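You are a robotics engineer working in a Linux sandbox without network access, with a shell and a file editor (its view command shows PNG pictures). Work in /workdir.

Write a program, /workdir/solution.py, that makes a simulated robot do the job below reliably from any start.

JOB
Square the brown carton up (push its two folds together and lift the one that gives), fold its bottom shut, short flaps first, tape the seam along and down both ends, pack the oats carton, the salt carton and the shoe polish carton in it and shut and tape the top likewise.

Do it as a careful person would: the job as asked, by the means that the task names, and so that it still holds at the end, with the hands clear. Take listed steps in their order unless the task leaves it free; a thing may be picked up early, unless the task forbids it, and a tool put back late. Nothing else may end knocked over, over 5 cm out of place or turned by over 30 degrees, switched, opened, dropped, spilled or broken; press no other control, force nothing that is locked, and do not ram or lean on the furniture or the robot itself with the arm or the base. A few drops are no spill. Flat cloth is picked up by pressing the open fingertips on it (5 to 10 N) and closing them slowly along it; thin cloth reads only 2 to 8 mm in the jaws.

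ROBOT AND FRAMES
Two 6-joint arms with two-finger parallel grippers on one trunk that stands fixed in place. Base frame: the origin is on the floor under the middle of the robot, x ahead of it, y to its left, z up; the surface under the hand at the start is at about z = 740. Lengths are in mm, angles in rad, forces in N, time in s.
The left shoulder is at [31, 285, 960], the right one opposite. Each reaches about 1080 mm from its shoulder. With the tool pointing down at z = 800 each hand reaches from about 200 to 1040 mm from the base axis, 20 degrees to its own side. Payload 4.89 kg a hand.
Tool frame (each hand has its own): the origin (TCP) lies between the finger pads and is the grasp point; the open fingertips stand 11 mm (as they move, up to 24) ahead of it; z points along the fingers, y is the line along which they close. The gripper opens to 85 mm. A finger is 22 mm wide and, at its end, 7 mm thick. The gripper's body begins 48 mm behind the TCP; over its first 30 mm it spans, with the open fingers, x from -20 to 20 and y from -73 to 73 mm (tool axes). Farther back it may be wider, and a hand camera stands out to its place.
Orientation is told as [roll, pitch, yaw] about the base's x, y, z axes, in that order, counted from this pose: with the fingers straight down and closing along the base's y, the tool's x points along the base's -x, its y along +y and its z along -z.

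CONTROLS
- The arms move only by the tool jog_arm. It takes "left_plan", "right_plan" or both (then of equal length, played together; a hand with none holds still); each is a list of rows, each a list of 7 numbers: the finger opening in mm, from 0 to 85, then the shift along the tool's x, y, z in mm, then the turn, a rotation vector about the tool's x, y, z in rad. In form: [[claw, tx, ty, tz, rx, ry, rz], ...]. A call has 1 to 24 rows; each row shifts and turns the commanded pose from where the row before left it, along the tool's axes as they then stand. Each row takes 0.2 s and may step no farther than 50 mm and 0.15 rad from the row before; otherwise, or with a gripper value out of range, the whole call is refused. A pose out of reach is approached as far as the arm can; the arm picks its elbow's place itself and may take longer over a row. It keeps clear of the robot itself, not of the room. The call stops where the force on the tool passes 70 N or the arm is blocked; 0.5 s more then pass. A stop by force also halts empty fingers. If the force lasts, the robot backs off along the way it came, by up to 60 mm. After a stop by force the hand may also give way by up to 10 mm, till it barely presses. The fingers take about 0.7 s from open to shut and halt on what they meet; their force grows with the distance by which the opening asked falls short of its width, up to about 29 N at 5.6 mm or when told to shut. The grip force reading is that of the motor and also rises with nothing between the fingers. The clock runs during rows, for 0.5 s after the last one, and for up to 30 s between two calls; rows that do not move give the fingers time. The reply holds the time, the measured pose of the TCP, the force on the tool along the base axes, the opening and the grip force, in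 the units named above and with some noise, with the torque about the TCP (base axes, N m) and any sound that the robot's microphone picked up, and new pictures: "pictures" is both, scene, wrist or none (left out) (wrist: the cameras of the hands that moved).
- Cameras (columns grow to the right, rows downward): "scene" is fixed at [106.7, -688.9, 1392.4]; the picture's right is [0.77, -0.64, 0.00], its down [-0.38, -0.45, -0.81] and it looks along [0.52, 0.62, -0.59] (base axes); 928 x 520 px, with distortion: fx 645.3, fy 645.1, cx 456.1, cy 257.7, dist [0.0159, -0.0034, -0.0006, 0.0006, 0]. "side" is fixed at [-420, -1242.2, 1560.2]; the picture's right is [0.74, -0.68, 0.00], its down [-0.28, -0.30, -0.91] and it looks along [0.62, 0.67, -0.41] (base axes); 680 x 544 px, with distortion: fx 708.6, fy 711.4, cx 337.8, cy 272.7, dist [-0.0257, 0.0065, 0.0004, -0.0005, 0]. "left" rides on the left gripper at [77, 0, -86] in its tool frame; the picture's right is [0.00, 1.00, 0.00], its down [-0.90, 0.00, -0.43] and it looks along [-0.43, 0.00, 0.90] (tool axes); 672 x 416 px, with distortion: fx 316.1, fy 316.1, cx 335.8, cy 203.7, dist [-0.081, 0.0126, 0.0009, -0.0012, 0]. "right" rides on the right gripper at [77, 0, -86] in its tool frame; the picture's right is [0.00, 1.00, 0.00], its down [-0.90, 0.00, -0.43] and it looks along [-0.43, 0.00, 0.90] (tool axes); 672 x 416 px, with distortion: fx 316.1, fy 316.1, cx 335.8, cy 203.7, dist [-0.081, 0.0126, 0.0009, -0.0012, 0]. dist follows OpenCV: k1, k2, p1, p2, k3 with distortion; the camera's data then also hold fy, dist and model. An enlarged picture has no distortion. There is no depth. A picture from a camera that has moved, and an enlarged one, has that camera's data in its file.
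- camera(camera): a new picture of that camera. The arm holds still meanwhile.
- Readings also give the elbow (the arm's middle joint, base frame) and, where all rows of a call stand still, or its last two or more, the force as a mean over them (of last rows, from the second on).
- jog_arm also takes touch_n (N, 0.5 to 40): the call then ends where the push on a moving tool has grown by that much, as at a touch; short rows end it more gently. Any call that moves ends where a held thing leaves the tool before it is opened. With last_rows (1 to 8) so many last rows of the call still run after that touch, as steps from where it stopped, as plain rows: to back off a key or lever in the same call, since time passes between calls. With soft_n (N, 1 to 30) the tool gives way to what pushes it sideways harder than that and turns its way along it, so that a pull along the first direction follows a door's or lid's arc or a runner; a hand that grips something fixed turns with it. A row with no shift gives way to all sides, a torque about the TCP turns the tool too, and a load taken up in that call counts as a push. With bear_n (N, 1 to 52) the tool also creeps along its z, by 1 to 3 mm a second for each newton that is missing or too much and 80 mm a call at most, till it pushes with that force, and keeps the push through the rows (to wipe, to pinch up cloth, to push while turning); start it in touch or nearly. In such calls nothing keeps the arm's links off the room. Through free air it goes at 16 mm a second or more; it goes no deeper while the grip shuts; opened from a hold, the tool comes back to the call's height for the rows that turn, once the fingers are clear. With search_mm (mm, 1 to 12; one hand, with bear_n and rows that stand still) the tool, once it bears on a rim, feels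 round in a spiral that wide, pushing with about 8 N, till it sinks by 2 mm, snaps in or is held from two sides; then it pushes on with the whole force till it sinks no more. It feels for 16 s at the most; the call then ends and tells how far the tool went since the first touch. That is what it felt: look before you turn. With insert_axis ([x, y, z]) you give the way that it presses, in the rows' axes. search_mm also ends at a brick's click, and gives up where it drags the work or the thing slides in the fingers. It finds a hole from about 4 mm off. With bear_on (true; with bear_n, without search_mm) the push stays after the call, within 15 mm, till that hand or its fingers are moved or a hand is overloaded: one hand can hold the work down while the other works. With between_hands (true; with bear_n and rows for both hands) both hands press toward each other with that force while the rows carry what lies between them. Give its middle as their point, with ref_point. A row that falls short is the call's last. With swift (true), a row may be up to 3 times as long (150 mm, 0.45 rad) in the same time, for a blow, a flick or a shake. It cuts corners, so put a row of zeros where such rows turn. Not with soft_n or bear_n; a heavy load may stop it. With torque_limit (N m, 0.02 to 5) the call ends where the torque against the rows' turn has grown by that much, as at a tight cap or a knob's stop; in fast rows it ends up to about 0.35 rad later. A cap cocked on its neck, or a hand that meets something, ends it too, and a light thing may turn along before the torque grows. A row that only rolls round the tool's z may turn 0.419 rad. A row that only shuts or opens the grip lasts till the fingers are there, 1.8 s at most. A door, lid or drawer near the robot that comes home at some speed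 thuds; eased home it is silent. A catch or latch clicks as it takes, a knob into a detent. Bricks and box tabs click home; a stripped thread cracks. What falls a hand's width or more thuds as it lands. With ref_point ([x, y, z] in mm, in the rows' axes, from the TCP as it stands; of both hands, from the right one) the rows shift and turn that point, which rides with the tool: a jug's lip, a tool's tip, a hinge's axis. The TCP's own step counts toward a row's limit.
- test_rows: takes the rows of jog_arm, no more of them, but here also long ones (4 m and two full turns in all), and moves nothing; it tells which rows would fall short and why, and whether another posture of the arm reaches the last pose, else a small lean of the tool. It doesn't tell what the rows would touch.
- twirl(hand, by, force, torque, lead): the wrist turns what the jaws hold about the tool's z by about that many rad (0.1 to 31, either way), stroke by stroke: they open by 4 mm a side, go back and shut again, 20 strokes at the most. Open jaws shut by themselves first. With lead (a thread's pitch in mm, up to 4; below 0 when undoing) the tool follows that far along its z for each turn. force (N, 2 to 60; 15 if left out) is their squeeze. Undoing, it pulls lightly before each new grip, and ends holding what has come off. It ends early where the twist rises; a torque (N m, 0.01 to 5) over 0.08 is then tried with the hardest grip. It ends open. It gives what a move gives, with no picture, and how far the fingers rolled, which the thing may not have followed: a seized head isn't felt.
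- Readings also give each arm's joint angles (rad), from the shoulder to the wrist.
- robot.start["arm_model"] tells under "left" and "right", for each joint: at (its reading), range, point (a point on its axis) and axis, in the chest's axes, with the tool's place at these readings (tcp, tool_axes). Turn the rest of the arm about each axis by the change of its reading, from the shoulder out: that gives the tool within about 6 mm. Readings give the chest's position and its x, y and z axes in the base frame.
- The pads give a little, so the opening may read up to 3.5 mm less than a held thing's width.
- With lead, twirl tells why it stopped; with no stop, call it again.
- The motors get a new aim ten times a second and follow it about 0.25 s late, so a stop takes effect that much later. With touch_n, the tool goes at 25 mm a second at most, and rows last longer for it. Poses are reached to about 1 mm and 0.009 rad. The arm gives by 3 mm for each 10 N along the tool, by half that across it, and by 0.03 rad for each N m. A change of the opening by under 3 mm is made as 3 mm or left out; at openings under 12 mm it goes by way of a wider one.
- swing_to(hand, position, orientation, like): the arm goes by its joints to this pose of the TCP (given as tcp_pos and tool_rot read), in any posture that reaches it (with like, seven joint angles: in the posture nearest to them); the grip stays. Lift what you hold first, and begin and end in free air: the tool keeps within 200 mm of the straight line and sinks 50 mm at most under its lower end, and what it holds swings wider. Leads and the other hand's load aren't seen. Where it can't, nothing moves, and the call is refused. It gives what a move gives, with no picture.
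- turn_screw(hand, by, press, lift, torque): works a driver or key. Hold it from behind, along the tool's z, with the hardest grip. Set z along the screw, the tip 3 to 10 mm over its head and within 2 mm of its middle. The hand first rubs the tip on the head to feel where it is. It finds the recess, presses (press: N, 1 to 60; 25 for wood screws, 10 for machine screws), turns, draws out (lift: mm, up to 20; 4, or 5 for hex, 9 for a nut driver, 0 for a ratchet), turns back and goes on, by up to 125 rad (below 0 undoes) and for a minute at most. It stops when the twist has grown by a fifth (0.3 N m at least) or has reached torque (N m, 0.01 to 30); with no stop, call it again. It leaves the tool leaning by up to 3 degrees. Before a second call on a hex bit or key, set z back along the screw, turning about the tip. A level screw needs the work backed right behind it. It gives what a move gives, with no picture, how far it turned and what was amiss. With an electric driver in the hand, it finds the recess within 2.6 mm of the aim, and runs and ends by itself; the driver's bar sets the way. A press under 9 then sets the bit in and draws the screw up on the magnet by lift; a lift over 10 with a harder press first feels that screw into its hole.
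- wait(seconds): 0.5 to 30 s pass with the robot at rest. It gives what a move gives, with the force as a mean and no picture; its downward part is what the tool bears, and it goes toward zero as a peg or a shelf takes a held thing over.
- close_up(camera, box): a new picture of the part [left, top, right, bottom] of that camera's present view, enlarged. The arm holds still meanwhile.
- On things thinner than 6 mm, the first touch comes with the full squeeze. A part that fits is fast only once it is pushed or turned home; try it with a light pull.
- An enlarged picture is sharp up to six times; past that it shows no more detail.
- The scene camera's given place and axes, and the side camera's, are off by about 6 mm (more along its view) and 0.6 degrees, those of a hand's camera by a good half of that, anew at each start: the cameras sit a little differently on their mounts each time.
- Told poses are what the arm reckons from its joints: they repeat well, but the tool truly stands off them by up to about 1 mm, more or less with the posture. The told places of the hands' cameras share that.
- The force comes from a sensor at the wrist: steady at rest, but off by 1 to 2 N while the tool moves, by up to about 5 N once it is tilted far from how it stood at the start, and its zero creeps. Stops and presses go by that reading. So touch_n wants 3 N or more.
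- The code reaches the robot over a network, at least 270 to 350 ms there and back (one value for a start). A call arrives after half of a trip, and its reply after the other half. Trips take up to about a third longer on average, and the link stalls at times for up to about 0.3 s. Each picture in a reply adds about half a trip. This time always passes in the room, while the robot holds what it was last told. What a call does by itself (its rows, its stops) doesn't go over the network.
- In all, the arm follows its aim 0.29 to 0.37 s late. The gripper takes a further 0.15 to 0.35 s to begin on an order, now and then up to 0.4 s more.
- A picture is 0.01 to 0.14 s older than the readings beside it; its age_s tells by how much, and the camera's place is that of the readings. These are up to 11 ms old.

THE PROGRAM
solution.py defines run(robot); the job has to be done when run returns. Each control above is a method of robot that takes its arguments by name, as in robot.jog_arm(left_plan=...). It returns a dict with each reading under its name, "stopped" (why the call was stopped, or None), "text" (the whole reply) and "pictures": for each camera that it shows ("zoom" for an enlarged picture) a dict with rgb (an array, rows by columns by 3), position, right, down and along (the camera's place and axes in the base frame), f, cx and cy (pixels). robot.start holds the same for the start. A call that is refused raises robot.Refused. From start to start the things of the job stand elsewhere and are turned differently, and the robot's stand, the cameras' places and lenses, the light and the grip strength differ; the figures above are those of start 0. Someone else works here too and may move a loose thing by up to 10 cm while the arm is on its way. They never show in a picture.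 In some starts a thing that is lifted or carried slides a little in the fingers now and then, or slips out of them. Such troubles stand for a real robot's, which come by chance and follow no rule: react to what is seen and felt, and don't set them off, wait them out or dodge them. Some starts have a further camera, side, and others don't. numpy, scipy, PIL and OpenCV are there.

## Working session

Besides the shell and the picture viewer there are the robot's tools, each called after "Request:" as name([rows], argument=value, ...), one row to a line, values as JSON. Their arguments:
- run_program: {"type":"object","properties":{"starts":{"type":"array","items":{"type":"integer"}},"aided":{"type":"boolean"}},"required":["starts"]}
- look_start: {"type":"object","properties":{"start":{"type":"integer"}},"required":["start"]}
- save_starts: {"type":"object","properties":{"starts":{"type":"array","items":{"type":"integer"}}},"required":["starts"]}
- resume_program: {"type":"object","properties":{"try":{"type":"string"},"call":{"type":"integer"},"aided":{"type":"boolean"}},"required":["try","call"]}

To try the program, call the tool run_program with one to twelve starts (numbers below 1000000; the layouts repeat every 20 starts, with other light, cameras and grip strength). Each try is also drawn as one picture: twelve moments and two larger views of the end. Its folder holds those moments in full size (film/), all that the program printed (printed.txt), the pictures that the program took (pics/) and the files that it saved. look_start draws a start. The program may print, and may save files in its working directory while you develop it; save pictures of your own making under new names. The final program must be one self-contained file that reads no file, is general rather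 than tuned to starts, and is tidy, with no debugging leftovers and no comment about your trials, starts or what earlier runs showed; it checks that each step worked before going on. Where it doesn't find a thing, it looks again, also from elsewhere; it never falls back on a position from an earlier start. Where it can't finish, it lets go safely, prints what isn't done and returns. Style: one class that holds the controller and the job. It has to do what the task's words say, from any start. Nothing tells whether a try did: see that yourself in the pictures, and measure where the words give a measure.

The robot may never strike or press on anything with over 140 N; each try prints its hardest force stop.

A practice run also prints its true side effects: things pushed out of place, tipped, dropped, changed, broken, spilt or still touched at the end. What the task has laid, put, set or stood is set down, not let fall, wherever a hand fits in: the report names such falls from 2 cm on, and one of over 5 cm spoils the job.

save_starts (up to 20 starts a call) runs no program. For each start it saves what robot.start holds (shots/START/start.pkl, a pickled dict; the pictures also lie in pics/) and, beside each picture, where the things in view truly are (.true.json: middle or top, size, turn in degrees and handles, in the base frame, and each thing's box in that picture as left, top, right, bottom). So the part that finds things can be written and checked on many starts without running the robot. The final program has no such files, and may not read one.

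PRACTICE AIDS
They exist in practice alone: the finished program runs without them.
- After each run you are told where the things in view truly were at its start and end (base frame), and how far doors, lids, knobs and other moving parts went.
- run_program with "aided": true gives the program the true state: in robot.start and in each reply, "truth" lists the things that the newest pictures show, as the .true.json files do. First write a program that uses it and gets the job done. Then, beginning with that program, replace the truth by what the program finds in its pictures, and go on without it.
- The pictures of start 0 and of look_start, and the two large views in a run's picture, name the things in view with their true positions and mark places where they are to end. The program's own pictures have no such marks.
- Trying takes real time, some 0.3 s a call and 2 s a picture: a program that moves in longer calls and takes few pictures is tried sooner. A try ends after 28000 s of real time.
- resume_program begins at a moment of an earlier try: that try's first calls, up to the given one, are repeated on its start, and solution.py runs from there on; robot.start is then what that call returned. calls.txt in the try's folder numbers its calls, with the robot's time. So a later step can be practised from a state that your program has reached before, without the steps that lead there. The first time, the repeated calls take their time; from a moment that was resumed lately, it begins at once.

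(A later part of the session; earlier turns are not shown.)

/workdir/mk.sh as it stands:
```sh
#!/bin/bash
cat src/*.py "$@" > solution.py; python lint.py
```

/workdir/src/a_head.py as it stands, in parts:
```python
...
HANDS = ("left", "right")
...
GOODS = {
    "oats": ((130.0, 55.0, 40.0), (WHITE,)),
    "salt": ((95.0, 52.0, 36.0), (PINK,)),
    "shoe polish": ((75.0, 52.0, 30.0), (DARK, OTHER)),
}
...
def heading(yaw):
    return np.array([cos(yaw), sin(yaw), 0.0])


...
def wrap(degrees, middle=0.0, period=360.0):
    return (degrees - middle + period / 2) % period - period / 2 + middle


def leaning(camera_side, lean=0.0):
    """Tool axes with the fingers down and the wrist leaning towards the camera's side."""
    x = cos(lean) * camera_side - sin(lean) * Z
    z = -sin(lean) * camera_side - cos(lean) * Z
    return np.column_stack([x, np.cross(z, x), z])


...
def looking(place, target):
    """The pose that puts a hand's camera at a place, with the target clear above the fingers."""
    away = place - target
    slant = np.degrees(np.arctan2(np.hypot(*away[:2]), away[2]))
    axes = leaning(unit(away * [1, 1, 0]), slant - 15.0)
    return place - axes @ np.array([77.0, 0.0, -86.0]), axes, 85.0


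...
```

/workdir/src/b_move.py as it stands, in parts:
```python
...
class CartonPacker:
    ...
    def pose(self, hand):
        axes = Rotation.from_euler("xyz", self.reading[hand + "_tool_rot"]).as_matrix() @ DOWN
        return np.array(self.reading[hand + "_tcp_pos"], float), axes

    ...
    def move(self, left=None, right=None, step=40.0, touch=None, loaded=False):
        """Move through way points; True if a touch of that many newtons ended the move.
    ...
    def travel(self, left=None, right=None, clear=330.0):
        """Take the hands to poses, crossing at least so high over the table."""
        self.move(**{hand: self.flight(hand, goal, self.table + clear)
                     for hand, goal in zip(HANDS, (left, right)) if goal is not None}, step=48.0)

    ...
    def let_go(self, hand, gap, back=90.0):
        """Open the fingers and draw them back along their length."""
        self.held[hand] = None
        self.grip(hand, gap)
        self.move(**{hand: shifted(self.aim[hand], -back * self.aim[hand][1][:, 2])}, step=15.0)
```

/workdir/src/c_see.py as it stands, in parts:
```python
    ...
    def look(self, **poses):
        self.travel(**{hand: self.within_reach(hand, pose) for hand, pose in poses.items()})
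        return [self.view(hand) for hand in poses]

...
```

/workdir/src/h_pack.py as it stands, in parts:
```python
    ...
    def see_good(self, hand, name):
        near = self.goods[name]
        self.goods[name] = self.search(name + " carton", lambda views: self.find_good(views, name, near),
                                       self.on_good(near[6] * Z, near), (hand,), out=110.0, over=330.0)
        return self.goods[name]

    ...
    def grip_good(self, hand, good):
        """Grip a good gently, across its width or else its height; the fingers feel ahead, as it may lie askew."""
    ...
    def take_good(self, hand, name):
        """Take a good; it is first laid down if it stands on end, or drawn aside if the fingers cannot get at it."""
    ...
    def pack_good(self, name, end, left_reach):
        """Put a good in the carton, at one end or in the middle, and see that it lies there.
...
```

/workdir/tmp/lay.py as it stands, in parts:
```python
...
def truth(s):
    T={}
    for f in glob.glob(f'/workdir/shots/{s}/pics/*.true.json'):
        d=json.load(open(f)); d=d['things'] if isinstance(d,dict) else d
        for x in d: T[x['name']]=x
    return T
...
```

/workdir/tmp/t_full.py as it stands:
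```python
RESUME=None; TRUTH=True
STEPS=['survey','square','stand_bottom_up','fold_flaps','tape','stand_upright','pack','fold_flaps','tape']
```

Request:
resume_program(try="055_start130", call=171, aided=true)

```text
start 130: the program ran to its end; ended at 1013 s after 208 calls; force stops 0; side effects: none; picture: runs/075_start130/film.png
truly, at the start (base frame, mm): brown carton middle [486.0, -155.0, 742.0], turned -87.0 degrees; oats carton middle [675.0, 183.0, 760.0], turned -1.0 degrees; brown carton inside top [441.0, -158.0, 828.0], turned -87.0 degrees; salt carton middle [546.0, 59.0, 758.0], turned -14.0 degrees; shoe polish carton middle [420.0, 172.0, 755.0], turned -84.0 degrees; brown carton back wall middle [494.0, -325.0, 752.0], turned to 178.0 degrees (shut 90.0, open 0.0); brown carton left wall middle [484.0, -120.0, 749.0], turned to 2.0 degrees (shut 90.0, open 0.0); brown carton front top flap middle [579.0, -151.0, 742.0], turned to 0.0 degrees (shut 90.0, open 0.0); brown carton back top flap middle [588.0, -320.0, 752.0], turned to 0.0 degrees (shut 90.0, open 0.0); brown carton left top flap middle [574.0, -116.0, 749.0], turned to 0.0 degrees (shut 90.0, open 0.0); brown carton right wall middle [496.0, -360.0, 745.0], turned to 2.0 degrees (shut 90.0, open 0.0); brown carton front bottom flap middle [392.0, -160.0, 742.0], turned to 0.0 degrees (shut 90.0, open 0.0); brown carton back bottom flap middle [401.0, -330.0, 752.0], turned to 0.0 degrees (shut 90.0, open 0.0); brown carton left bottom flap middle [394.0, -125.0, 749.0], turned to 0.0 degrees (shut 90.0, open 0.0); brown carton right top flap middle [586.0, -356.0, 745.0], turned to -0.0 degrees (shut 90.0, open 0.0); brown carton right bottom flap middle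 [406.0, -365.0, 745.0], turned to -0.0 degrees (shut 90.0, open 0.0)
truly, at the end (base frame, mm): brown carton middle [631.0, -120.0, 793.0], turned -45.0 degrees; oats carton middle [506.0, -127.0, 767.0], turned -139.0 degrees; brown carton inside top [570.0, -181.0, 748.0], turned -45.0 degrees; salt carton middle [619.0, -250.0, 765.0], turned -134.0 degrees; shoe polish carton middle [569.0, -185.0, 759.0], turned 43.0 degrees; brown carton left top flap middle [484.0, -95.0, 882.0], turned to 0.0 degrees (shut 90.0, open 0.0); brown carton back top flap middle [508.0, -242.0, 886.0], turned to 0.6 degrees (shut 90.0, open 0.0); brown carton front top flap middle [631.0, -120.0, 887.0], turned to 0.8 degrees (shut 90.0, open 0.0); brown carton right top flap middle [655.0, -268.0, 882.0], turned to -0.0 degrees (shut 90.0, open 0.0); brown carton left wall middle [484.0, -94.0, 793.0], turned to 89.8 degrees (shut 90.0, open 0.0); brown carton back wall middle [508.0, -242.0, 792.0], turned to 90.2 degrees (shut 90.0, open 0.0); brown carton left bottom flap middle [514.0, -125.0, 746.0], turned to 89.7 degrees (shut 90.0, open 0.0); brown carton right wall middle [655.0, -268.0, 793.0], turned to 89.8 degrees (shut 90.0, open 0.0)
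truly, parts that move: brown carton back wall turns from 90 (shut) to 0 (open) degrees: 178 at the start, 50.7 to 178 on the way, 90.2 at the end; brown carton left wall turns from 90 (shut) to 0 (open) degrees: 2 at the start, 2 to 129.3 on the way, 89.8 at the end; brown carton front top flap turns from 90 (shut) to 0 (open) degrees: 0 at the start, 0 to 1.1 on the way, 0.8 at the end; brown carton back top flap turns from 90 (shut) to 0 (open) degrees: 0 at the start, 0 to 0.7 on the way, 0.6 at the end; brown carton left top flap turns from 90 (shut) to 0 (open) degrees: 0 at the start, 0 to 0 on the way, 0 at the end; brown carton right wall turns from 90 (shut) to 0 (open) degrees: 2 at the start, 2 to 129.3 on the way, 89.8 at the end; brown carton front bottom flap turns from 90 (shut) to 0 (open) degrees: 0 at the start, -0.5 to 90.3 on the way, 89.9 at the end; brown carton back bottom flap turns from 90 (shut) to 0 (open) degrees: 0 at the start, 0 to 90.3 on the way, 89.9 at the end

191 on oats u-281 v141 z33 t42 [191 set_good_in<pack_good: test] [206 aside] [220 aside] 
272 on salt u-297 v184 z33 t19 [272 set_good_in<pack_good: test] 
341 wall shoe u-88 v236 z15 t180 [341 set_good_in<pack_good: test] 379; 
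 oats u-84 v-7 z27 t0 | salt u82 v-14 z25 t0 | shoe u1 v-4 z19 t180
379;
```

Request:
resume_program(try="055_start127", call=164, aided=true)

```text
start 127: the program ran to its end; ended at 891 s after 179 calls; force stops 0; side effects: none; picture: runs/076_start127/film.png
truly, at the start (base frame, mm): brown carton middle [645.0, -80.0, 742.0], turned -90.0 degrees; oats carton middle [693.0, 189.0, 760.0], turned -106.0 degrees; brown carton inside top [600.0, -80.0, 828.0], turned -90.0 degrees; salt carton middle [531.0, 269.0, 758.0], turned -70.0 degrees; shoe polish carton middle [530.0, 133.0, 755.0], turned 98.0 degrees; eight tile middle [640.0, 460.0, 777.0], turned -90.0 degrees; seven tile middle [710.0, 460.0, 777.0], turned -90.0 degrees; three tile middle [640.0, 510.0, 777.0], turned -90.0 degrees; six tile middle [710.0, 510.0, 777.0], turned -90.0 degrees; brown carton back bottom flap middle [551.0, -250.0, 752.0], turned to 0.0 degrees (shut 90.0, open 0.0); brown carton right bottom flap middle [555.0, -285.0, 745.0], turned to -0.0 degrees (shut 90.0, open 0.0); zero tile middle [640.0, 560.0, 777.0], turned -90.0 degrees; brown carton back wall middle [645.0, -250.0, 752.0], turned to 178.0 degrees (shut 90.0, open 0.0); five tile middle [710.0, 560.0, 777.0], turned -90.0 degrees; brown carton right wall middle [645.0, -285.0, 745.0], turned to 2.0 degrees (shut 90.0, open 0.0); brown carton front bottom flap middle [551.0, -80.0, 742.0], turned to 0.0 degrees (shut 90.0, open 0.0)
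truly, at the end (base frame, mm): brown carton middle [660.0, -116.0, 792.0], turned -45.0 degrees; oats carton middle [546.0, -120.0, 767.0], turned 32.0 degrees; salt carton middle [656.0, -237.0, 765.0], turned -124.0 degrees; shoe polish carton middle [598.0, -178.0, 759.0], turned 46.0 degrees; brown carton left top flap middle [513.0, -91.0, 882.0], turned to -0.0 degrees (shut 90.0, open 0.0); brown carton back top flap middle [538.0, -238.0, 887.0], turned to 0.8 degrees (shut 90.0, open 0.0); brown carton front top flap middle [660.0, -116.0, 886.0], turned to 0.4 degrees (shut 90.0, open 0.0); brown carton right top flap middle [685.0, -263.0, 882.0], turned to -0.0 degrees (shut 90.0, open 0.0); brown carton left wall middle [513.0, -91.0, 793.0], turned to 89.8 degrees (shut 90.0, open 0.0); brown carton back wall middle [537.0, -239.0, 793.0], turned to 90.2 degrees (shut 90.0, open 0.0); brown carton right wall middle [685.0, -264.0, 793.0], turned to 89.8 degrees (shut 90.0, open 0.0)
truly, parts that move: brown carton back bottom flap turns from 90 (shut) to 0 (open) degrees: 0 at the start, 0 to 89.9 on the way, 89.9 at the end; brown carton right bottom flap turns from 90 (shut) to 0 (open) degrees: -0 at the start, -0 to 89.7 on the way, 89.7 at the end; brown carton back wall turns from 90 (shut) to 0 (open) degrees: 178 at the start, 90.2 to 178 on the way, 90.2 at the end; brown carton right wall turns from 90 (shut) to 0 (open) degrees: 2 at the start, 2 to 89.8 on the way, 89.8 at the end; brown carton front bottom flap turns from 90 (shut) to 0 (open) degrees: 0 at the start, 0 to 89.9 on the way, 89.9 at the end; brown carton left top flap turns from 90 (shut) to 0 (open) degrees: -0 at the start, -0 to -0 on the way, -0 at the end; brown carton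 back top flap turns from 90 (shut) to 0 (open) degrees: 0.9 at the start, 0.8 to 0.9 on the way, 0.8 at the end; brown carton front top flap turns from 90 (shut) to 0 (open) degrees: 0.2 at the start, 0.2 to 0.4 on the way, 0.4 at the end

184 on oats u-252 v238 z40 t17 [184 set_good_in<pack_good: test] 
244 on salt u-183 v301 z18 t180 [244 set_good_in<pack_good: test] 
304 wall shoe u-74 v211 z15 t180 [304 set_good_in<pack_good: test] 343; 
 oats u-79 v2 z27 t0 | salt u81 v-1 z25 t180 | shoe u-1 v-1 z19 t180
343;
```

```bash
cd /workdir; for r in 075_start130 076_start127; do grep "grip_good\|force_at" runs/$r/moves.txt | grep -o " g[0-9]*/[0-9]*\( STOP\)\?" | grep -v "/[01]$" | tr -d '\n' | cut -c1-420; echo; done; cat > t.py <<'E'
TRUTH=True
def fix(p):
    p.aim={h:p.pose(h) for h in HANDS}; del p.goods['oats']; p.goods['salt'][:2]=466,125; p.robot.n=269
    p.take_good('left','salt')
STEPS=[fix]
RESUME=['055_start139/state168']
E
./mk.sh dev.py t.py
```

```text
 g53/8 g52/8 g52/17 g53/18 g52/14 g53/17

 g52/9 g54/17 g52/20 g52/21 g51/22 g51/22
```

Request:
resume_program(try="067_start139", call=269, aided=true)

```text
start 139: the program ran to its end; ended at 745 s after 12 calls; force stops 0; side effects: order salt is still touched; order salt was dropped, not set down; salt carton was let fall 21 cm into its place; picture: runs/077_start139/film.png
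truly, at the start (base frame, mm): brown carton middle [492.0, -179.0, 742.0], turned -71.0 degrees; oats carton middle [741.0, 93.0, 760.0], turned -122.0 degrees; brown carton inside top [450.0, -194.0, 828.0], turned -71.0 degrees; salt carton middle [520.0, 45.0, 758.0], turned -39.0 degrees; shoe polish carton middle [452.0, 145.0, 755.0], turned -16.0 degrees; brown carton back wall middle [548.0, -340.0, 752.0], turned to 178.0 degrees (shut 90.0, open 0.0); brown carton back top flap middle [637.0, -309.0, 752.0], turned to 0.0 degrees (shut 90.0, open 0.0); brown carton right wall middle [560.0, -373.0, 745.0], turned to 2.0 degrees (shut 90.0, open 0.0); brown carton right top flap middle [645.0, -343.0, 745.0], turned to -0.0 degrees (shut 90.0, open 0.0); seven tile middle [610.0, 360.0, 777.0], turned -90.0 degrees; brown carton back bottom flap middle [460.0, -371.0, 752.0], turned to 0.0 degrees (shut 90.0, open 0.0); brown carton right bottom flap middle [475.0, -402.0, 745.0], turned to -0.0 degrees (shut 90.0, open 0.0); eight tile middle [540.0, 360.0, 777.0], turned -90.0 degrees; brown carton front top flap middle [581.0, -148.0, 742.0], turned to 0.0 degrees (shut 90.0, open 0.0); six tile middle [610.0, 410.0, 777.0], turned -90.0 degrees; brown carton left wall middle [481.0, -146.0, 749.0], turned to 2.0 degrees (shut 90.0, open 0.0)
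truly, at the end (base frame, mm): brown carton middle [609.0, -126.0, 793.0], turned -45.0 degrees; oats carton middle [511.0, -161.0, 775.0], turned -134.0 degrees; salt carton middle [589.0, 97.0, 758.0], turned -93.0 degrees; shoe polish carton middle [423.0, 163.0, 755.0], turned -23.0 degrees; brown carton left wall middle [461.0, -102.0, 793.0], turned to 89.7 degrees (shut 90.0, open 0.0); brown carton left bottom flap middle [492.0, -133.0, 746.0], turned to 89.7 degrees (shut 90.0, open 0.0); brown carton front top flap middle [609.0, -126.0, 887.0], turned to -0.6 degrees (shut 90.0, open 0.0); brown carton front bottom flap middle [578.0, -157.0, 742.0], turned to 89.9 degrees (shut 90.0, open 0.0); brown carton left top flap middle [461.0, -103.0, 883.0], turned to 0.0 degrees (shut 90.0, open 0.0); seven tile middle [610.0, 360.0, 777.0], turned -90.0 degrees; eight tile middle [540.0, 360.0, 777.0], turned -90.0 degrees; brown carton back top flap middle [487.0, -250.0, 886.0], turned to 0.7 degrees (shut 90.0, open 0.0); brown carton back bottom flap middle [517.0, -219.0, 742.0], turned to 89.9 degrees (shut 90.0, open 0.0); six tile middle [610.0, 410.0, 777.0], turned -90.0 degrees; three tile middle [540.0, 410.0, 777.0], turned -90.0 degrees; brown carton right bottom flap middle [604.0, -243.0, 746.0], turned to 89.7 degrees (shut 90.0, open 0.0)
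truly, parts that move: brown carton back wall turns from 90 (shut) to 0 (open) degrees: 178 at the start, 90.3 to 178 on the way, 90.3 at the end; brown carton back top flap turns from 90 (shut) to 0 (open) degrees: 0 at the start, 0 to 0.8 on the way, 0.7 at the end; brown carton right wall turns from 90 (shut) to 0 (open) degrees: 2 at the start, 2 to 89.7 on the way, 89.7 at the end; brown carton right top flap turns from 90 (shut) to 0 (open) degrees: -0 at the start, -0 to -0 on the way, -0 at the end; brown carton back bottom flap turns from 90 (shut) to 0 (open) degrees: 0 at the start, 0 to 89.9 on the way, 89.9 at the end; brown carton right bottom flap turns from 90 (shut) to 0 (open) degrees: -0 at the start, -0 to 89.7 on the way, 89.7 at the end; brown carton front top flap turns from 90 (shut) to 0 (open) degrees: 0 at the start, -0.6 to 0.5 on the way, -0.6 at the end; brown carton left wall turns from 90 (shut) to 0 (open) degrees: 2 at the start, 2 to 89.7 on the way, 89.7 at the end
281;
```

```bash
cd /workdir; cat > t.py <<'E'
TRUTH=True
def tg(p,n):
    t=p.robot.truth.get(n+' carton'); return '%s %s t%d'%(n[:4],t['centre'],t['tilt'])
def fix(s):
    h='left'; s.look(right=looking(np.array([400,-450,1150.]),np.array([600,-250,740.])))
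    for k,name in enumerate(GOODS):
        g=s.see_good(h,name); side=heading(wrap(g[2],170,180)); c=np.r_[g[:2],s.table+26]
        s.travel(left=(c+90*Z,leaning(side,-35),74.)); s.move(left=(c,leaning(side,-35)),step=6.); s.grip_good(h,g)
        s.move(left=[(c+120*Z,leaning(side,-35)),(c+120*Z,leaning(side,55)),(c+(g[4]/2-24)*Z,leaning(side,55))],step=10.); s.let_go(h,85.,110.)
        s.see_good(h,name); print('\n',tg(s,name),s.goods[name],end=' ')
        s.pack_good(name,(-1,1,0)[k],770.)
STEPS=[fix]
RESUME=['055_start127/state164']
E
./mk.sh dev.py t.py
```

```text
(no output)
```

Request:
resume_program(try="055_start127", call=164, aided=true)

```text
start 127: the program ran to its end; ended at 967 s after 191 calls; force stops 0; side effects: none; picture: runs/078_start127/film.png
truly, at the start (base frame, mm): brown carton middle [645.0, -80.0, 742.0], turned -90.0 degrees; oats carton middle [693.0, 189.0, 760.0], turned -106.0 degrees; brown carton inside top [600.0, -80.0, 828.0], turned -90.0 degrees; salt carton middle [531.0, 269.0, 758.0], turned -70.0 degrees; shoe polish carton middle [530.0, 133.0, 755.0], turned 98.0 degrees; eight tile middle [640.0, 460.0, 777.0], turned -90.0 degrees; seven tile middle [710.0, 460.0, 777.0], turned -90.0 degrees; three tile middle [640.0, 510.0, 777.0], turned -90.0 degrees; six tile middle [710.0, 510.0, 777.0], turned -90.0 degrees; brown carton back bottom flap middle [551.0, -250.0, 752.0], turned to 0.0 degrees (shut 90.0, open 0.0); brown carton right bottom flap middle [555.0, -285.0, 745.0], turned to -0.0 degrees (shut 90.0, open 0.0); zero tile middle [640.0, 560.0, 777.0], turned -90.0 degrees; brown carton back wall middle [645.0, -250.0, 752.0], turned to 178.0 degrees (shut 90.0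, open 0.0); five tile middle [710.0, 560.0, 777.0], turned -90.0 degrees; brown carton right wall middle [645.0, -285.0, 745.0], turned to 2.0 degrees (shut 90.0, open 0.0); brown carton front bottom flap middle [551.0, -80.0, 742.0], turned to 0.0 degrees (shut 90.0, open 0.0)
truly, at the end (base frame, mm): brown carton middle [662.0, -118.0, 793.0], turned -45.0 degrees; oats carton middle [543.0, -122.0, 775.0], turned 28.0 degrees; brown carton inside top [601.0, -179.0, 748.0], turned -45.0 degrees; salt carton middle [653.0, -239.0, 773.0], turned -122.0 degrees; shoe polish carton middle [598.0, -183.0, 759.0], turned -136.0 degrees; brown carton back top flap middle [540.0, -241.0, 886.0], turned to 0.9 degrees (shut 90.0, open 0.0); brown carton front top flap middle [662.0, -118.0, 886.0], turned to 0.2 degrees (shut 90.0, open 0.0); brown carton right top flap middle [687.0, -266.0, 882.0], turned to -0.0 degrees (shut 90.0, open 0.0); brown carton left top flap middle [514.0, -93.0, 882.0], turned to -0.0 degrees (shut 90.0, open 0.0); brown carton back wall middle [539.0, -241.0, 792.0], turned to 90.2 degrees (shut 90.0, open 0.0); brown carton right wall middle [687.0, -266.0, 793.0], turned to 89.8 degrees (shut 90.0, open 0.0); brown carton left wall middle [514.0, -93.0, 793.0], turned to 89.8 degrees (shut 90.0, open 0.0); brown carton back bottom flap middle [570.0, -210.0, 742.0], turned to 89.9 degrees (shut 90.0, open 0.0); brown carton front bottom flap middle [631.0, -148.0, 742.0], turned to 89.9 degrees (shut 90.0, open 0.0); brown carton right bottom flap middle [656.0, -235.0, 746.0], turned to 89.7 degrees (shut 90.0, open 0.0); brown carton left bottom flap middle [545.0, -124.0, 746.0], turned to 89.7 degrees (shut 90.0, open 0.0)
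truly, parts that move: brown carton back bottom flap turns from 90 (shut) to 0 (open) degrees: 0 at the start, 0 to 89.9 on the way, 89.9 at the end; brown carton right bottom flap turns from 90 (shut) to 0 (open) degrees: -0 at the start, -0 to 89.7 on the way, 89.7 at the end; brown carton back wall turns from 90 (shut) to 0 (open) degrees: 178 at the start, 90.2 to 178 on the way, 90.2 at the end; brown carton right wall turns from 90 (shut) to 0 (open) degrees: 2 at the start, 2 to 89.8 on the way, 89.8 at the end; brown carton front bottom flap turns from 90 (shut) to 0 (open) degrees: 0 at the start, 0 to 89.9 on the way, 89.9 at the end; brown carton left top flap turns from 90 (shut) to 0 (open) degrees: -0 at the start, -0 to -0 on the way, -0 at the end; brown carton back top flap turns from 90 (shut) to 0 (open) degrees: 0.9 at the start, 0.9 to 0.9 on the way, 0.9 at the end; brown carton front top flap turns from 90 (shut) to 0 (open) degrees: 0.2 at the start, 0.2 to 0.2 on the way, 0.2 at the end

 oats [695.0, 198.0, 805.0] t90 [695.4 199.3 165.    0.   55.   40.  130. ] [189 lay] 
 salt [532.0, 261.0, 787.0] t90 [533.8 262.1 108.9   0.   95.   52.   36. ] [256 lay] 
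 shoe [532.0, 116.0, 777.0] t90 [536.  109.2   9.3   0.   75.   52.   30. ] [322 lay] 355;
```

```bash
cd /workdir; cp tmp/t_full.py t.py; ./mk.sh dev.py t.py; awk 'length>120{print FILENAME": "FNR}' src/*.py; rm -rf bak/src_079; cp -r src bak/src_079
```

```text
(no output)
```

Request:
run_program(starts=[140,141,142,143,144,145,146,147,148,149], aided=true)

```text
start 140: the program ran to its end; ended at 763 s after 304 calls; force stops 0; side effects: order oats is still touched; picture: runs/079_start140/film.png
truly, at the start (base frame, mm): brown carton middle [553.0, -139.0, 742.0], turned -83.0 degrees; oats carton middle [715.0, 93.0, 760.0], turned 119.0 degrees; brown carton inside top [509.0, -145.0, 828.0], turned -83.0 degrees; salt carton middle [513.0, 136.0, 758.0], turned -109.0 degrees; shoe polish carton middle [421.0, 36.0, 755.0], turned -93.0 degrees; leaflet middle [835.0, -231.0, 873.0], turned -89.0 degrees; brown carton right top flap middle [668.0, -331.0, 745.0], turned to -0.0 degrees (shut 90.0, open 0.0); brown carton back top flap middle [668.0, -296.0, 752.0], turned to 0.0 degrees (shut 90.0, open 0.0); brown carton right wall middle [579.0, -343.0, 745.0], turned to 2.0 degrees (shut 90.0, open 0.0); brown carton back wall middle [574.0, -308.0, 752.0], turned to 178.0 degrees (shut 90.0, open 0.0); brown carton right bottom flap middle [490.0, -354.0, 745.0], turned to -0.0 degrees (shut 90.0, open 0.0); brown carton back bottom flap middle [481.0, -319.0, 752.0], turned to 0.0 degrees (shut 90.0, open 0.0); red tape gun middle [584.0, -611.0, 769.0], turned 11.0 degrees; eight tile middle [540.0, 360.0, 777.0], turned -90.0 degrees; seven tile middle [610.0, 360.0, 777.0], turned -90.0 degrees; brown carton front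 top flap middle [646.0, -127.0, 742.0], turned to 0.0 degrees (shut 90.0, open 0.0)
truly, at the end (base frame, mm): brown carton middle [504.0, -313.0, 793.0], turned -13.0 degrees; oats carton middle [507.0, -258.0, 949.0], turned 43.0 degrees; brown carton inside top [485.0, -398.0, 748.0], turned -13.0 degrees; salt carton middle [513.0, 136.0, 758.0], turned -109.0 degrees; shoe polish carton middle [421.0, 36.0, 755.0], turned -93.0 degrees; brown carton front top flap middle [503.0, -315.0, 887.0], turned to 1.5 degrees (shut 90.0, open 0.0); brown carton left top flap middle [366.0, -372.0, 883.0], turned to -0.0 degrees (shut 90.0, open 0.0); brown carton right top flap middle [604.0, -425.0, 883.0], turned to -0.0 degrees (shut 90.0, open 0.0); brown carton back top flap middle [466.0, -482.0, 886.0], turned to 0.9 degrees (shut 90.0, open 0.0); brown carton front bottom flap middle [494.0, -355.0, 742.0], turned to 89.8 degrees (shut 90.0, open 0.0); brown carton left wall middle [366.0, -371.0, 793.0], turned to 89.8 degrees (shut 90.0, open 0.0); brown carton right wall middle [604.0, -425.0, 793.0], turned to 89.8 degrees (shut 90.0, open 0.0); brown carton left bottom flap middle [408.0, -380.0, 746.0], turned to 89.7 degrees (shut 90.0, open 0.0); brown carton right bottom flap middle [561.0, -415.0, 746.0], turned to 89.7 degrees (shut 90.0, open 0.0); brown carton back wall middle [466.0, -483.0, 792.0], turned to 90.2 degrees (shut 90.0, open 0.0); brown carton back bottom flap middle [475.0, -440.0, 742.0], turned to 89.7 degrees (shut 90.0, open 0.0)
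truly, parts that move: brown carton right top flap turns from 90 (shut) to 0 (open) degrees: -0 at the start, -0 to -0 on the way, -0 at the end; brown carton back top flap turns from 90 (shut) to 0 (open) degrees: 0 at the start, -0.2 to 1 on the way, 0.9 at the end; brown carton right wall turns from 90 (shut) to 0 (open) degrees: 2 at the start, 2 to 129.5 on the way, 89.8 at the end; brown carton back wall turns from 90 (shut) to 0 (open) degrees: 178 at the start, 50.5 to 178 on the way, 90.2 at the end; brown carton right bottom flap turns from 90 (shut) to 0 (open) degrees: -0 at the start, -0 to 96.7 on the way, 89.7 at the end; brown carton back bottom flap turns from 90 (shut) to 0 (open) degrees: 0 at the start, 0 to 90.3 on the way, 89.7 at the end; brown carton front top flap turns from 90 (shut) to 0 (open) degrees: 0 at the start, -0.3 to 1.8 on the way, 1.5 at the end; brown carton left bottom flap turns from 90 (shut) to 0 (open) degrees: 0 at the start, 0 to 96.9 on the way, 89.7 at the end
9; 28; 44; 70; [144 press<lay_tape: the carton is not where it was seen] [159 no tape] 233; 259; [276 travel<set_good_in: a held thing left the fingers] [304 search<see_carton: the carton was not found] [304 pack<<module>: these are not in the carton: oats, salt, shoe polish] FAILED ['pack']

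start 141: the program ran to its end; ended at 1040 s after 377 calls; force stops 0; side effects: none; picture: runs/079_start141/film.png
truly, at the start (base frame, mm): brown carton middle [650.0, -183.0, 742.0], turned -81.0 degrees; oats carton middle [666.0, -9.0, 760.0], turned 177.0 degrees; brown carton inside top [606.0, -190.0, 828.0], turned -81.0 degrees; salt carton middle [691.0, 111.0, 758.0], turned -3.0 degrees; shoe polish carton middle [841.0, -98.0, 755.0], turned -175.0 degrees; brown carton back bottom flap middle [584.0, -365.0, 752.0], turned to 0.0 degrees (shut 90.0, open 0.0); brown carton back wall middle [677.0, -351.0, 752.0], turned to 178.0 degrees (shut 90.0, open 0.0); red tape gun middle [772.0, -584.0, 769.0], turned 22.0 degrees; brown carton back top flap middle [769.0, -336.0, 752.0], turned to 0.0 degrees (shut 90.0, open 0.0); brown carton left bottom flap middle [556.0, -162.0, 749.0], turned to 0.0 degrees (shut 90.0, open 0.0); brown carton left wall middle [645.0, -148.0, 749.0], turned to 2.0 degrees (shut 90.0, open 0.0); eight tile middle [690.0, 360.0, 777.0], turned -90.0 degrees; brown carton front bottom flap middle [558.0, -197.0, 742.0], turned to 0.0 degrees (shut 90.0, open 0.0); brown carton left top flap middle [734.0, -134.0, 749.0], turned to 0.0 degrees (shut 90.0, open 0.0); seven tile middle [760.0, 360.0, 777.0], turned -90.0 degrees; three tile middle [690.0, 410.0, 777.0], turned -90.0 degrees
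truly, at the end (base frame, mm): brown carton middle [683.0, -167.0, 792.0], turned -44.0 degrees; oats carton middle [567.0, -171.0, 767.0], turned 34.0 degrees; brown carton inside top [622.0, -229.0, 748.0], turned -44.0 degrees; salt carton middle [685.0, -284.0, 765.0], turned -121.0 degrees; shoe polish carton middle [625.0, -230.0, 758.0], turned 45.0 degrees; brown carton left top flap middle [566.0, -174.0, 839.0], turned to 89.8 degrees (shut 90.0, open 0.0); brown carton left wall middle [535.0, -144.0, 792.0], turned to 89.9 degrees (shut 90.0, open 0.0); brown carton right top flap middle [679.0, -284.0, 839.0], turned to 89.8 degrees (shut 90.0, open 0.0); brown carton right wall middle [709.0, -314.0, 792.0], turned to 89.9 degrees (shut 90.0, open 0.0); brown carton front top flap middle [653.0, -198.0, 843.0], turned to 90.1 degrees (shut 90.0, open 0.0); brown carton back top flap middle [592.0, -260.0, 843.0], turned to 89.8 degrees (shut 90.0, open 0.0); brown carton left bottom flap middle [566.0, -174.0, 745.0], turned to 89.7 degrees (shut 90.0, open 0.0); brown carton back wall middle [562.0, -291.0, 792.0], turned to 90.1 degrees (shut 90.0, open 0.0); red tape gun middle [774.0, -586.0, 769.0], turned 23.0 degrees; brown carton front bottom flap middle [653.0, -198.0, 742.0], turned to 90.0 degrees (shut 90.0, open 0.0); brown carton back bottom flap middle [592.0, -260.0, 742.0], turned to 90.0 degrees (shut 90.0, open 0.0)
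truly, parts that move: brown carton back bottom flap turns from 90 (shut) to 0 (open) degrees: 0 at the start, 0 to 90.3 on the way, 90 at the end; brown carton back wall turns from 90 (shut) to 0 (open) degrees: 178 at the start, 50.5 to 178 on the way, 90.1 at the end; brown carton back top flap turns from 90 (shut) to 0 (open) degrees: 0 at the start, -0.5 to 90.3 on the way, 89.8 at the end; brown carton left bottom flap turns from 90 (shut) to 0 (open) degrees: 0 at the start, 0 to 95.6 on the way, 89.7 at the end; brown carton left wall turns from 90 (shut) to 0 (open) degrees: 2 at the start, 2 to 129.5 on the way, 89.9 at the end; brown carton front bottom flap turns from 90 (shut) to 0 (open) degrees: 0 at the start, -0.7 to 90.3 on the way, 90 at the end; brown carton left top flap turns from 90 (shut) to 0 (open) degrees: 0 at the start, 0 to 94.7 on the way, 89.8 at the end; brown carton right bottom flap turns from 90 (shut) to 0 (open) degrees: -0 at the start, -0 to 97.8 on the way, 89.7 at the end
9; 36; 52; 78; 150; 176; 278; 304; 377;

start 142: the program ran to its end; ended at 721 s after 251 calls; force stops 0; side effects: order carton back bottom is still touched; order carton front bottom is still touched; picture: runs/079_start142/film.png
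truly, at the start (base frame, mm): brown carton middle [611.0, -37.0, 742.0], turned -103.0 degrees; oats carton middle [796.0, 183.0, 760.0], turned -124.0 degrees; brown carton inside top [567.0, -27.0, 828.0], turned -103.0 degrees; salt carton middle [617.0, 203.0, 758.0], turned 56.0 degrees; shoe polish carton middle [464.0, 182.0, 755.0], turned -113.0 degrees; brown carton back wall middle [572.0, -203.0, 752.0], turned to 178.0 degrees (shut 90.0, open 0.0); brown carton back bottom flap middle [481.0, -181.0, 752.0], turned to 0.0 degrees (shut 90.0, open 0.0); brown carton right bottom flap middle [477.0, -217.0, 745.0], turned to -0.0 degrees (shut 90.0, open 0.0); brown carton right wall middle [564.0, -237.0, 745.0], turned to 2.0 degrees (shut 90.0, open 0.0); brown carton back top flap middle [664.0, -224.0, 752.0], turned to 0.0 degrees (shut 90.0, open 0.0); brown carton right top flap middle [652.0, -257.0, 745.0], turned to -0.0 degrees (shut 90.0, open 0.0); brown carton front bottom flap middle [519.0, -16.0, 742.0], turned to 0.0 degrees (shut 90.0, open 0.0); brown carton left bottom flap middle [531.0, 17.0, 749.0], turned to 0.0 degrees (shut 90.0, open 0.0); brown carton left wall middle [618.0, -3.0, 749.0], turned to 2.0 degrees (shut 90.0, open 0.0); brown carton front top flap middle [702.0, -58.0, 742.0], turned to 0.0 degrees (shut 90.0, open 0.0); eight tile middle [590.0, 460.0, 777.0], turned -90.0 degrees
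truly, at the end (base frame, mm): brown carton middle [550.0, -237.0, 876.0], turned -43.0 degrees; oats carton middle [796.0, 183.0, 760.0], turned -124.0 degrees; brown carton inside top [610.0, -174.0, 921.0], turned -43.0 degrees; salt carton middle [617.0, 203.0, 758.0], turned 56.0 degrees; shoe polish carton middle [464.0, 182.0, 755.0], turned -113.0 degrees; brown carton left bottom flap middle [553.0, -120.0, 923.0], turned to 89.8 degrees (shut 90.0, open 0.0); brown carton back bottom flap middle [641.0, -143.0, 927.0], turned to 90.0 degrees (shut 90.0, open 0.0); brown carton front bottom flap middle [580.0, -206.0, 927.0], turned to 90.0 degrees (shut 90.0, open 0.0); brown carton left wall middle [522.0, -91.0, 876.0], turned to 89.6 degrees (shut 90.0, open 0.0); brown carton back wall middle [670.0, -111.0, 876.0], turned to 90.4 degrees (shut 90.0, open 0.0); brown carton right bottom flap middle [668.0, -228.0, 923.0], turned to 89.8 degrees (shut 90.0, open 0.0); brown carton left top flap middle [522.0, -91.0, 786.0], turned to -0.0 degrees (shut 90.0, open 0.0); brown carton back top flap middle [670.0, -112.0, 783.0], turned to 0.8 degrees (shut 90.0, open 0.0); brown carton front top flap middle [551.0, -237.0, 783.0], turned to 0.2 degrees (shut 90.0, open 0.0); red tape gun middle [666.0, -479.0, 769.0], turned -3.0 degrees; brown carton right top flap middle [698.0, -257.0, 787.0], turned to 1.4 degrees (shut 90.0, open 0.0)
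truly, parts that move: brown carton back wall turns from 90 (shut) to 0 (open) degrees: 178 at the start, 51.3 to 178 on the way, 90.4 at the end; brown carton back bottom flap turns from 90 (shut) to 0 (open) degrees: 0 at the start, 0 to 90.3 on the way, 90 at the end; brown carton right bottom flap turns from 90 (shut) to 0 (open) degrees: -0 at the start, -0 to 97.1 on the way, 89.8 at the end; brown carton right wall turns from 90 (shut) to 0 (open) degrees: 2 at the start, 2 to 128.7 on the way, 89.6 at the end; brown carton back top flap turns from 90 (shut) to 0 (open) degrees: 0 at the start, -0.5 to 0.9 on the way, 0.8 at the end; brown carton right top flap turns from 90 (shut) to 0 (open) degrees: -0 at the start, -0 to 1.4 on the way, 1.4 at the end; brown carton front bottom flap turns from 90 (shut) to 0 (open) degrees: 0 at the start, -0.8 to 90.3 on the way, 90 at the end; brown carton left bottom flap turns from 90 (shut) to 0 (open) degrees: 0 at the start, 0 to 96.7 on the way, 89.8 at the end
9; 28; 44; 70; [87 tape<<module>: a held thing left the fingers] [95 draw_gun 0] [95 aside] [106 draw_gun 0] [119 no tape] [193 no tape] [208 tape<<module>: a held thing left the fingers] [214 draw_gun 0] [227 no tape] [245 not firm met 0.52] [251 reach let_go] [251 let_go<put_gun_back: a pose is out of reach] FAILED ['tape', 'put_gun_back', 'let_go', 'move']

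start 143: the program ran to its end; ended at 1020 s after 378 calls; force stops 0; side effects: none; picture: runs/079_start143/film.png
truly, at the start (base frame, mm): brown carton middle [529.0, -165.0, 742.0], turned -58.0 degrees; oats carton middle [839.0, 87.0, 760.0], turned 120.0 degrees; brown carton inside top [492.0, -188.0, 828.0], turned -58.0 degrees; salt carton middle [660.0, 174.0, 758.0], turned 149.0 degrees; shoe polish carton middle [675.0, 75.0, 755.0], turned -161.0 degrees; red tape gun middle [669.0, -507.0, 769.0], turned 2.0 degrees; brown carton right top flap middle [715.0, -290.0, 745.0], turned to -0.0 degrees (shut 90.0, open 0.0); brown carton back wall middle [620.0, -308.0, 752.0], turned to 178.0 degrees (shut 90.0, open 0.0); brown carton back top flap middle [700.0, -258.0, 752.0], turned to 0.0 degrees (shut 90.0, open 0.0); brown carton right bottom flap middle [563.0, -386.0, 745.0], turned to -0.0 degrees (shut 90.0, open 0.0); brown carton back bottom flap middle [541.0, -358.0, 752.0], turned to 0.0 degrees (shut 90.0, open 0.0); leaflet middle [958.0, -242.0, 873.0], turned -96.0 degrees; seven tile middle [660.0, 410.0, 777.0], turned -90.0 degrees; eight tile middle [590.0, 410.0, 777.0], turned -90.0 degrees; brown carton front top flap middle [609.0, -114.0, 742.0], turned to 0.0 degrees (shut 90.0, open 0.0); six tile middle [660.0, 460.0, 777.0], turned -90.0 degrees
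truly, at the end (base frame, mm): brown carton middle [666.0, -113.0, 792.0], turned -44.0 degrees; oats carton middle [547.0, -118.0, 767.0], turned 36.0 degrees; brown carton inside top [605.0, -175.0, 748.0], turned -44.0 degrees; salt carton middle [661.0, -235.0, 765.0], turned 50.0 degrees; shoe polish carton middle [603.0, -179.0, 758.0], turned 47.0 degrees; brown carton left top flap middle [549.0, -120.0, 839.0], turned to 89.8 degrees (shut 90.0, open 0.0); brown carton left wall middle [518.0, -90.0, 792.0], turned to 89.8 degrees (shut 90.0, open 0.0); brown carton right top flap middle [661.0, -230.0, 839.0], turned to 89.8 degrees (shut 90.0, open 0.0); brown carton right wall middle [692.0, -261.0, 792.0], turned to 89.8 degrees (shut 90.0, open 0.0); brown carton back top flap middle [575.0, -207.0, 843.0], turned to 89.8 degrees (shut 90.0, open 0.0); brown carton front top flap middle [636.0, -144.0, 843.0], turned to 90.1 degrees (shut 90.0, open 0.0); brown carton left bottom flap middle [549.0, -120.0, 745.0], turned to 89.7 degrees (shut 90.0, open 0.0); red tape gun middle [668.0, -508.0, 769.0], turned 2.0 degrees; brown carton back wall middle [545.0, -237.0, 792.0], turned to 90.2 degrees (shut 90.0, open 0.0); leaflet middle [958.0, -242.0, 873.0], turned -96.0 degrees; brown carton back bottom flap middle [575.0, -207.0, 742.0], turned to 90.0 degrees (shut 90.0, open 0.0)
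truly, parts that move: brown carton right top flap turns from 90 (shut) to 0 (open) degrees: -0 at the start, -0 to 98.3 on the way, 89.8 at the end; brown carton back wall turns from 90 (shut) to 0 (open) degrees: 178 at the start, 50.8 to 178 on the way, 90.2 at the end; brown carton back top flap turns from 90 (shut) to 0 (open) degrees: 0 at the start, -0.4 to 90.3 on the way, 89.8 at the end; brown carton right bottom flap turns from 90 (shut) to 0 (open) degrees: -0 at the start, -0 to 98.7 on the way, 89.7 at the end; brown carton back bottom flap turns from 90 (shut) to 0 (open) degrees: 0 at the start, 0 to 90.3 on the way, 90 at the end; brown carton front top flap turns from 90 (shut) to 0 (open) degrees: 0 at the start, -0.1 to 90.3 on the way, 90.1 at the end; brown carton left bottom flap turns from 90 (shut) to 0 (open) degrees: 0 at the start, 0 to 98.6 on the way, 89.7 at the end; brown carton left wall turns from 90 (shut) to 0 (open) degrees: 2 at the start, 2 to 129.2 on the way, 89.8 at the end
9; 35; 51; 77; 154; 180; 277; 303; 378;

start 144: the program ran to its end; ended at 992 s after 370 calls; force stops 0; side effects: none; picture: runs/079_start144/film.png
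truly, at the start (base frame, mm): brown carton middle [695.0, -115.0, 742.0], turned -92.0 degrees; oats carton middle [840.0, 231.0, 760.0], turned -16.0 degrees; brown carton inside top [650.0, -113.0, 828.0], turned -92.0 degrees; salt carton middle [799.0, 119.0, 758.0], turned -76.0 degrees; shoe polish carton middle [538.0, 75.0, 755.0], turned 5.0 degrees; brown carton back bottom flap middle [595.0, -282.0, 752.0], turned to 0.0 degrees (shut 90.0, open 0.0); brown carton right bottom flap middle [598.0, -317.0, 745.0], turned to -0.0 degrees (shut 90.0, open 0.0); brown carton back wall middle [689.0, -285.0, 752.0], turned to 178.0 degrees (shut 90.0, open 0.0); brown carton right wall middle [688.0, -320.0, 745.0], turned to 2.0 degrees (shut 90.0, open 0.0); red tape gun middle [700.0, -494.0, 769.0], turned 17.0 degrees; brown carton right top flap middle [778.0, -323.0, 745.0], turned to -0.0 degrees (shut 90.0, open 0.0); brown carton back top flap middle [783.0, -288.0, 752.0], turned to 0.0 degrees (shut 90.0, open 0.0); brown carton front bottom flap middle [601.0, -112.0, 742.0], turned to 0.0 degrees (shut 90.0, open 0.0); eight tile middle [640.0, 460.0, 777.0], turned -90.0 degrees; brown carton left bottom flap middle [606.0, -77.0, 749.0], turned to 0.0 degrees (shut 90.0, open 0.0); brown carton left wall middle [696.0, -80.0, 749.0], turned to 2.0 degrees (shut 90.0, open 0.0)
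truly, at the end (base frame, mm): brown carton middle [663.0, -118.0, 792.0], turned -45.0 degrees; oats carton middle [541.0, -123.0, 767.0], turned -143.0 degrees; brown carton inside top [601.0, -179.0, 748.0], turned -45.0 degrees; salt carton middle [658.0, -240.0, 765.0], turned -127.0 degrees; shoe polish carton middle [598.0, -183.0, 758.0], turned -135.0 degrees; brown carton left top flap middle [546.0, -124.0, 839.0], turned to 89.8 degrees (shut 90.0, open 0.0); brown carton left wall middle [515.0, -93.0, 792.0], turned to 89.8 degrees (shut 90.0, open 0.0); brown carton right top flap middle [657.0, -235.0, 839.0], turned to 89.8 degrees (shut 90.0, open 0.0); brown carton right wall middle [687.0, -266.0, 792.0], turned to 89.8 degrees (shut 90.0, open 0.0); brown carton front top flap middle [632.0, -149.0, 843.0], turned to 90.0 degrees (shut 90.0, open 0.0); brown carton back top flap middle [570.0, -210.0, 843.0], turned to 89.8 degrees (shut 90.0, open 0.0); red tape gun middle [703.0, -495.0, 769.0], turned 17.0 degrees; brown carton left bottom flap middle [546.0, -124.0, 745.0], turned to 89.7 degrees (shut 90.0, open 0.0); brown carton back wall middle [540.0, -241.0, 792.0], turned to 90.2 degrees (shut 90.0, open 0.0); brown carton right bottom flap middle [657.0, -235.0, 745.0], turned to 89.7 degrees (shut 90.0, open 0.0); brown carton front bottom flap middle [632.0, -149.0, 742.0], turned to 90.0 degrees (shut 90.0, open 0.0)
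truly, parts that move: brown carton back bottom flap turns from 90 (shut) to 0 (open) degrees: 0 at the start, 0 to 90.3 on the way, 90 at the end; brown carton right bottom flap turns from 90 (shut) to 0 (open) degrees: -0 at the start, -0 to 97.8 on the way, 89.7 at the end; brown carton back wall turns from 90 (shut) to 0 (open) degrees: 178 at the start, 50.7 to 178 on the way, 90.2 at the end; brown carton right wall turns from 90 (shut) to 0 (open) degrees: 2 at the start, 2 to 129.3 on the way, 89.8 at the end; brown carton right top flap turns from 90 (shut) to 0 (open) degrees: -0 at the start, -0 to 96.3 on the way, 89.8 at the end; brown carton back top flap turns from 90 (shut) to 0 (open) degrees: 0 at the start, -0.6 to 90.3 on the way, 89.8 at the end; brown carton front bottom flap turns from 90 (shut) to 0 (open) degrees: 0 at the start, -0.6 to 90.3 on the way, 90 at the end; brown carton left bottom flap turns from 90 (shut) to 0 (open) degrees: 0 at the start, 0 to 97.2 on the way, 89.7 at the end
9; 35; 51; 77; 150; 176; 273; 299; 370;

start 145: the program ran to its end; ended at 1054 s after 382 calls; force stops 0; side effects: none; picture: runs/079_start145/film.png
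truly, at the start (base frame, mm): brown carton middle [700.0, -102.0, 742.0], turned -108.0 degrees; oats carton middle [782.0, 127.0, 760.0], turned 150.0 degrees; brown carton inside top [657.0, -88.0, 828.0], turned -108.0 degrees; salt carton middle [642.0, 153.0, 758.0], turned 13.0 degrees; shoe polish carton middle [513.0, 136.0, 755.0], turned 162.0 degrees; eight tile middle [640.0, 410.0, 777.0], turned -90.0 degrees; seven tile middle [710.0, 410.0, 777.0], turned -90.0 degrees; brown carton back wall middle [646.0, -264.0, 752.0], turned to 178.0 degrees (shut 90.0, open 0.0); brown carton back bottom flap middle [557.0, -234.0, 752.0], turned to 0.0 degrees (shut 90.0, open 0.0); brown carton right bottom flap middle [550.0, -269.0, 745.0], turned to -0.0 degrees (shut 90.0, open 0.0); three tile middle [640.0, 460.0, 777.0], turned -90.0 degrees; six tile middle [710.0, 460.0, 777.0], turned -90.0 degrees; brown carton back top flap middle [735.0, -293.0, 752.0], turned to 0.0 degrees (shut 90.0, open 0.0); brown carton left bottom flap middle [625.0, -41.0, 749.0], turned to 0.0 degrees (shut 90.0, open 0.0); zero tile middle [640.0, 510.0, 777.0], turned -90.0 degrees; brown carton left wall middle [711.0, -69.0, 749.0], turned to 2.0 degrees (shut 90.0, open 0.0)
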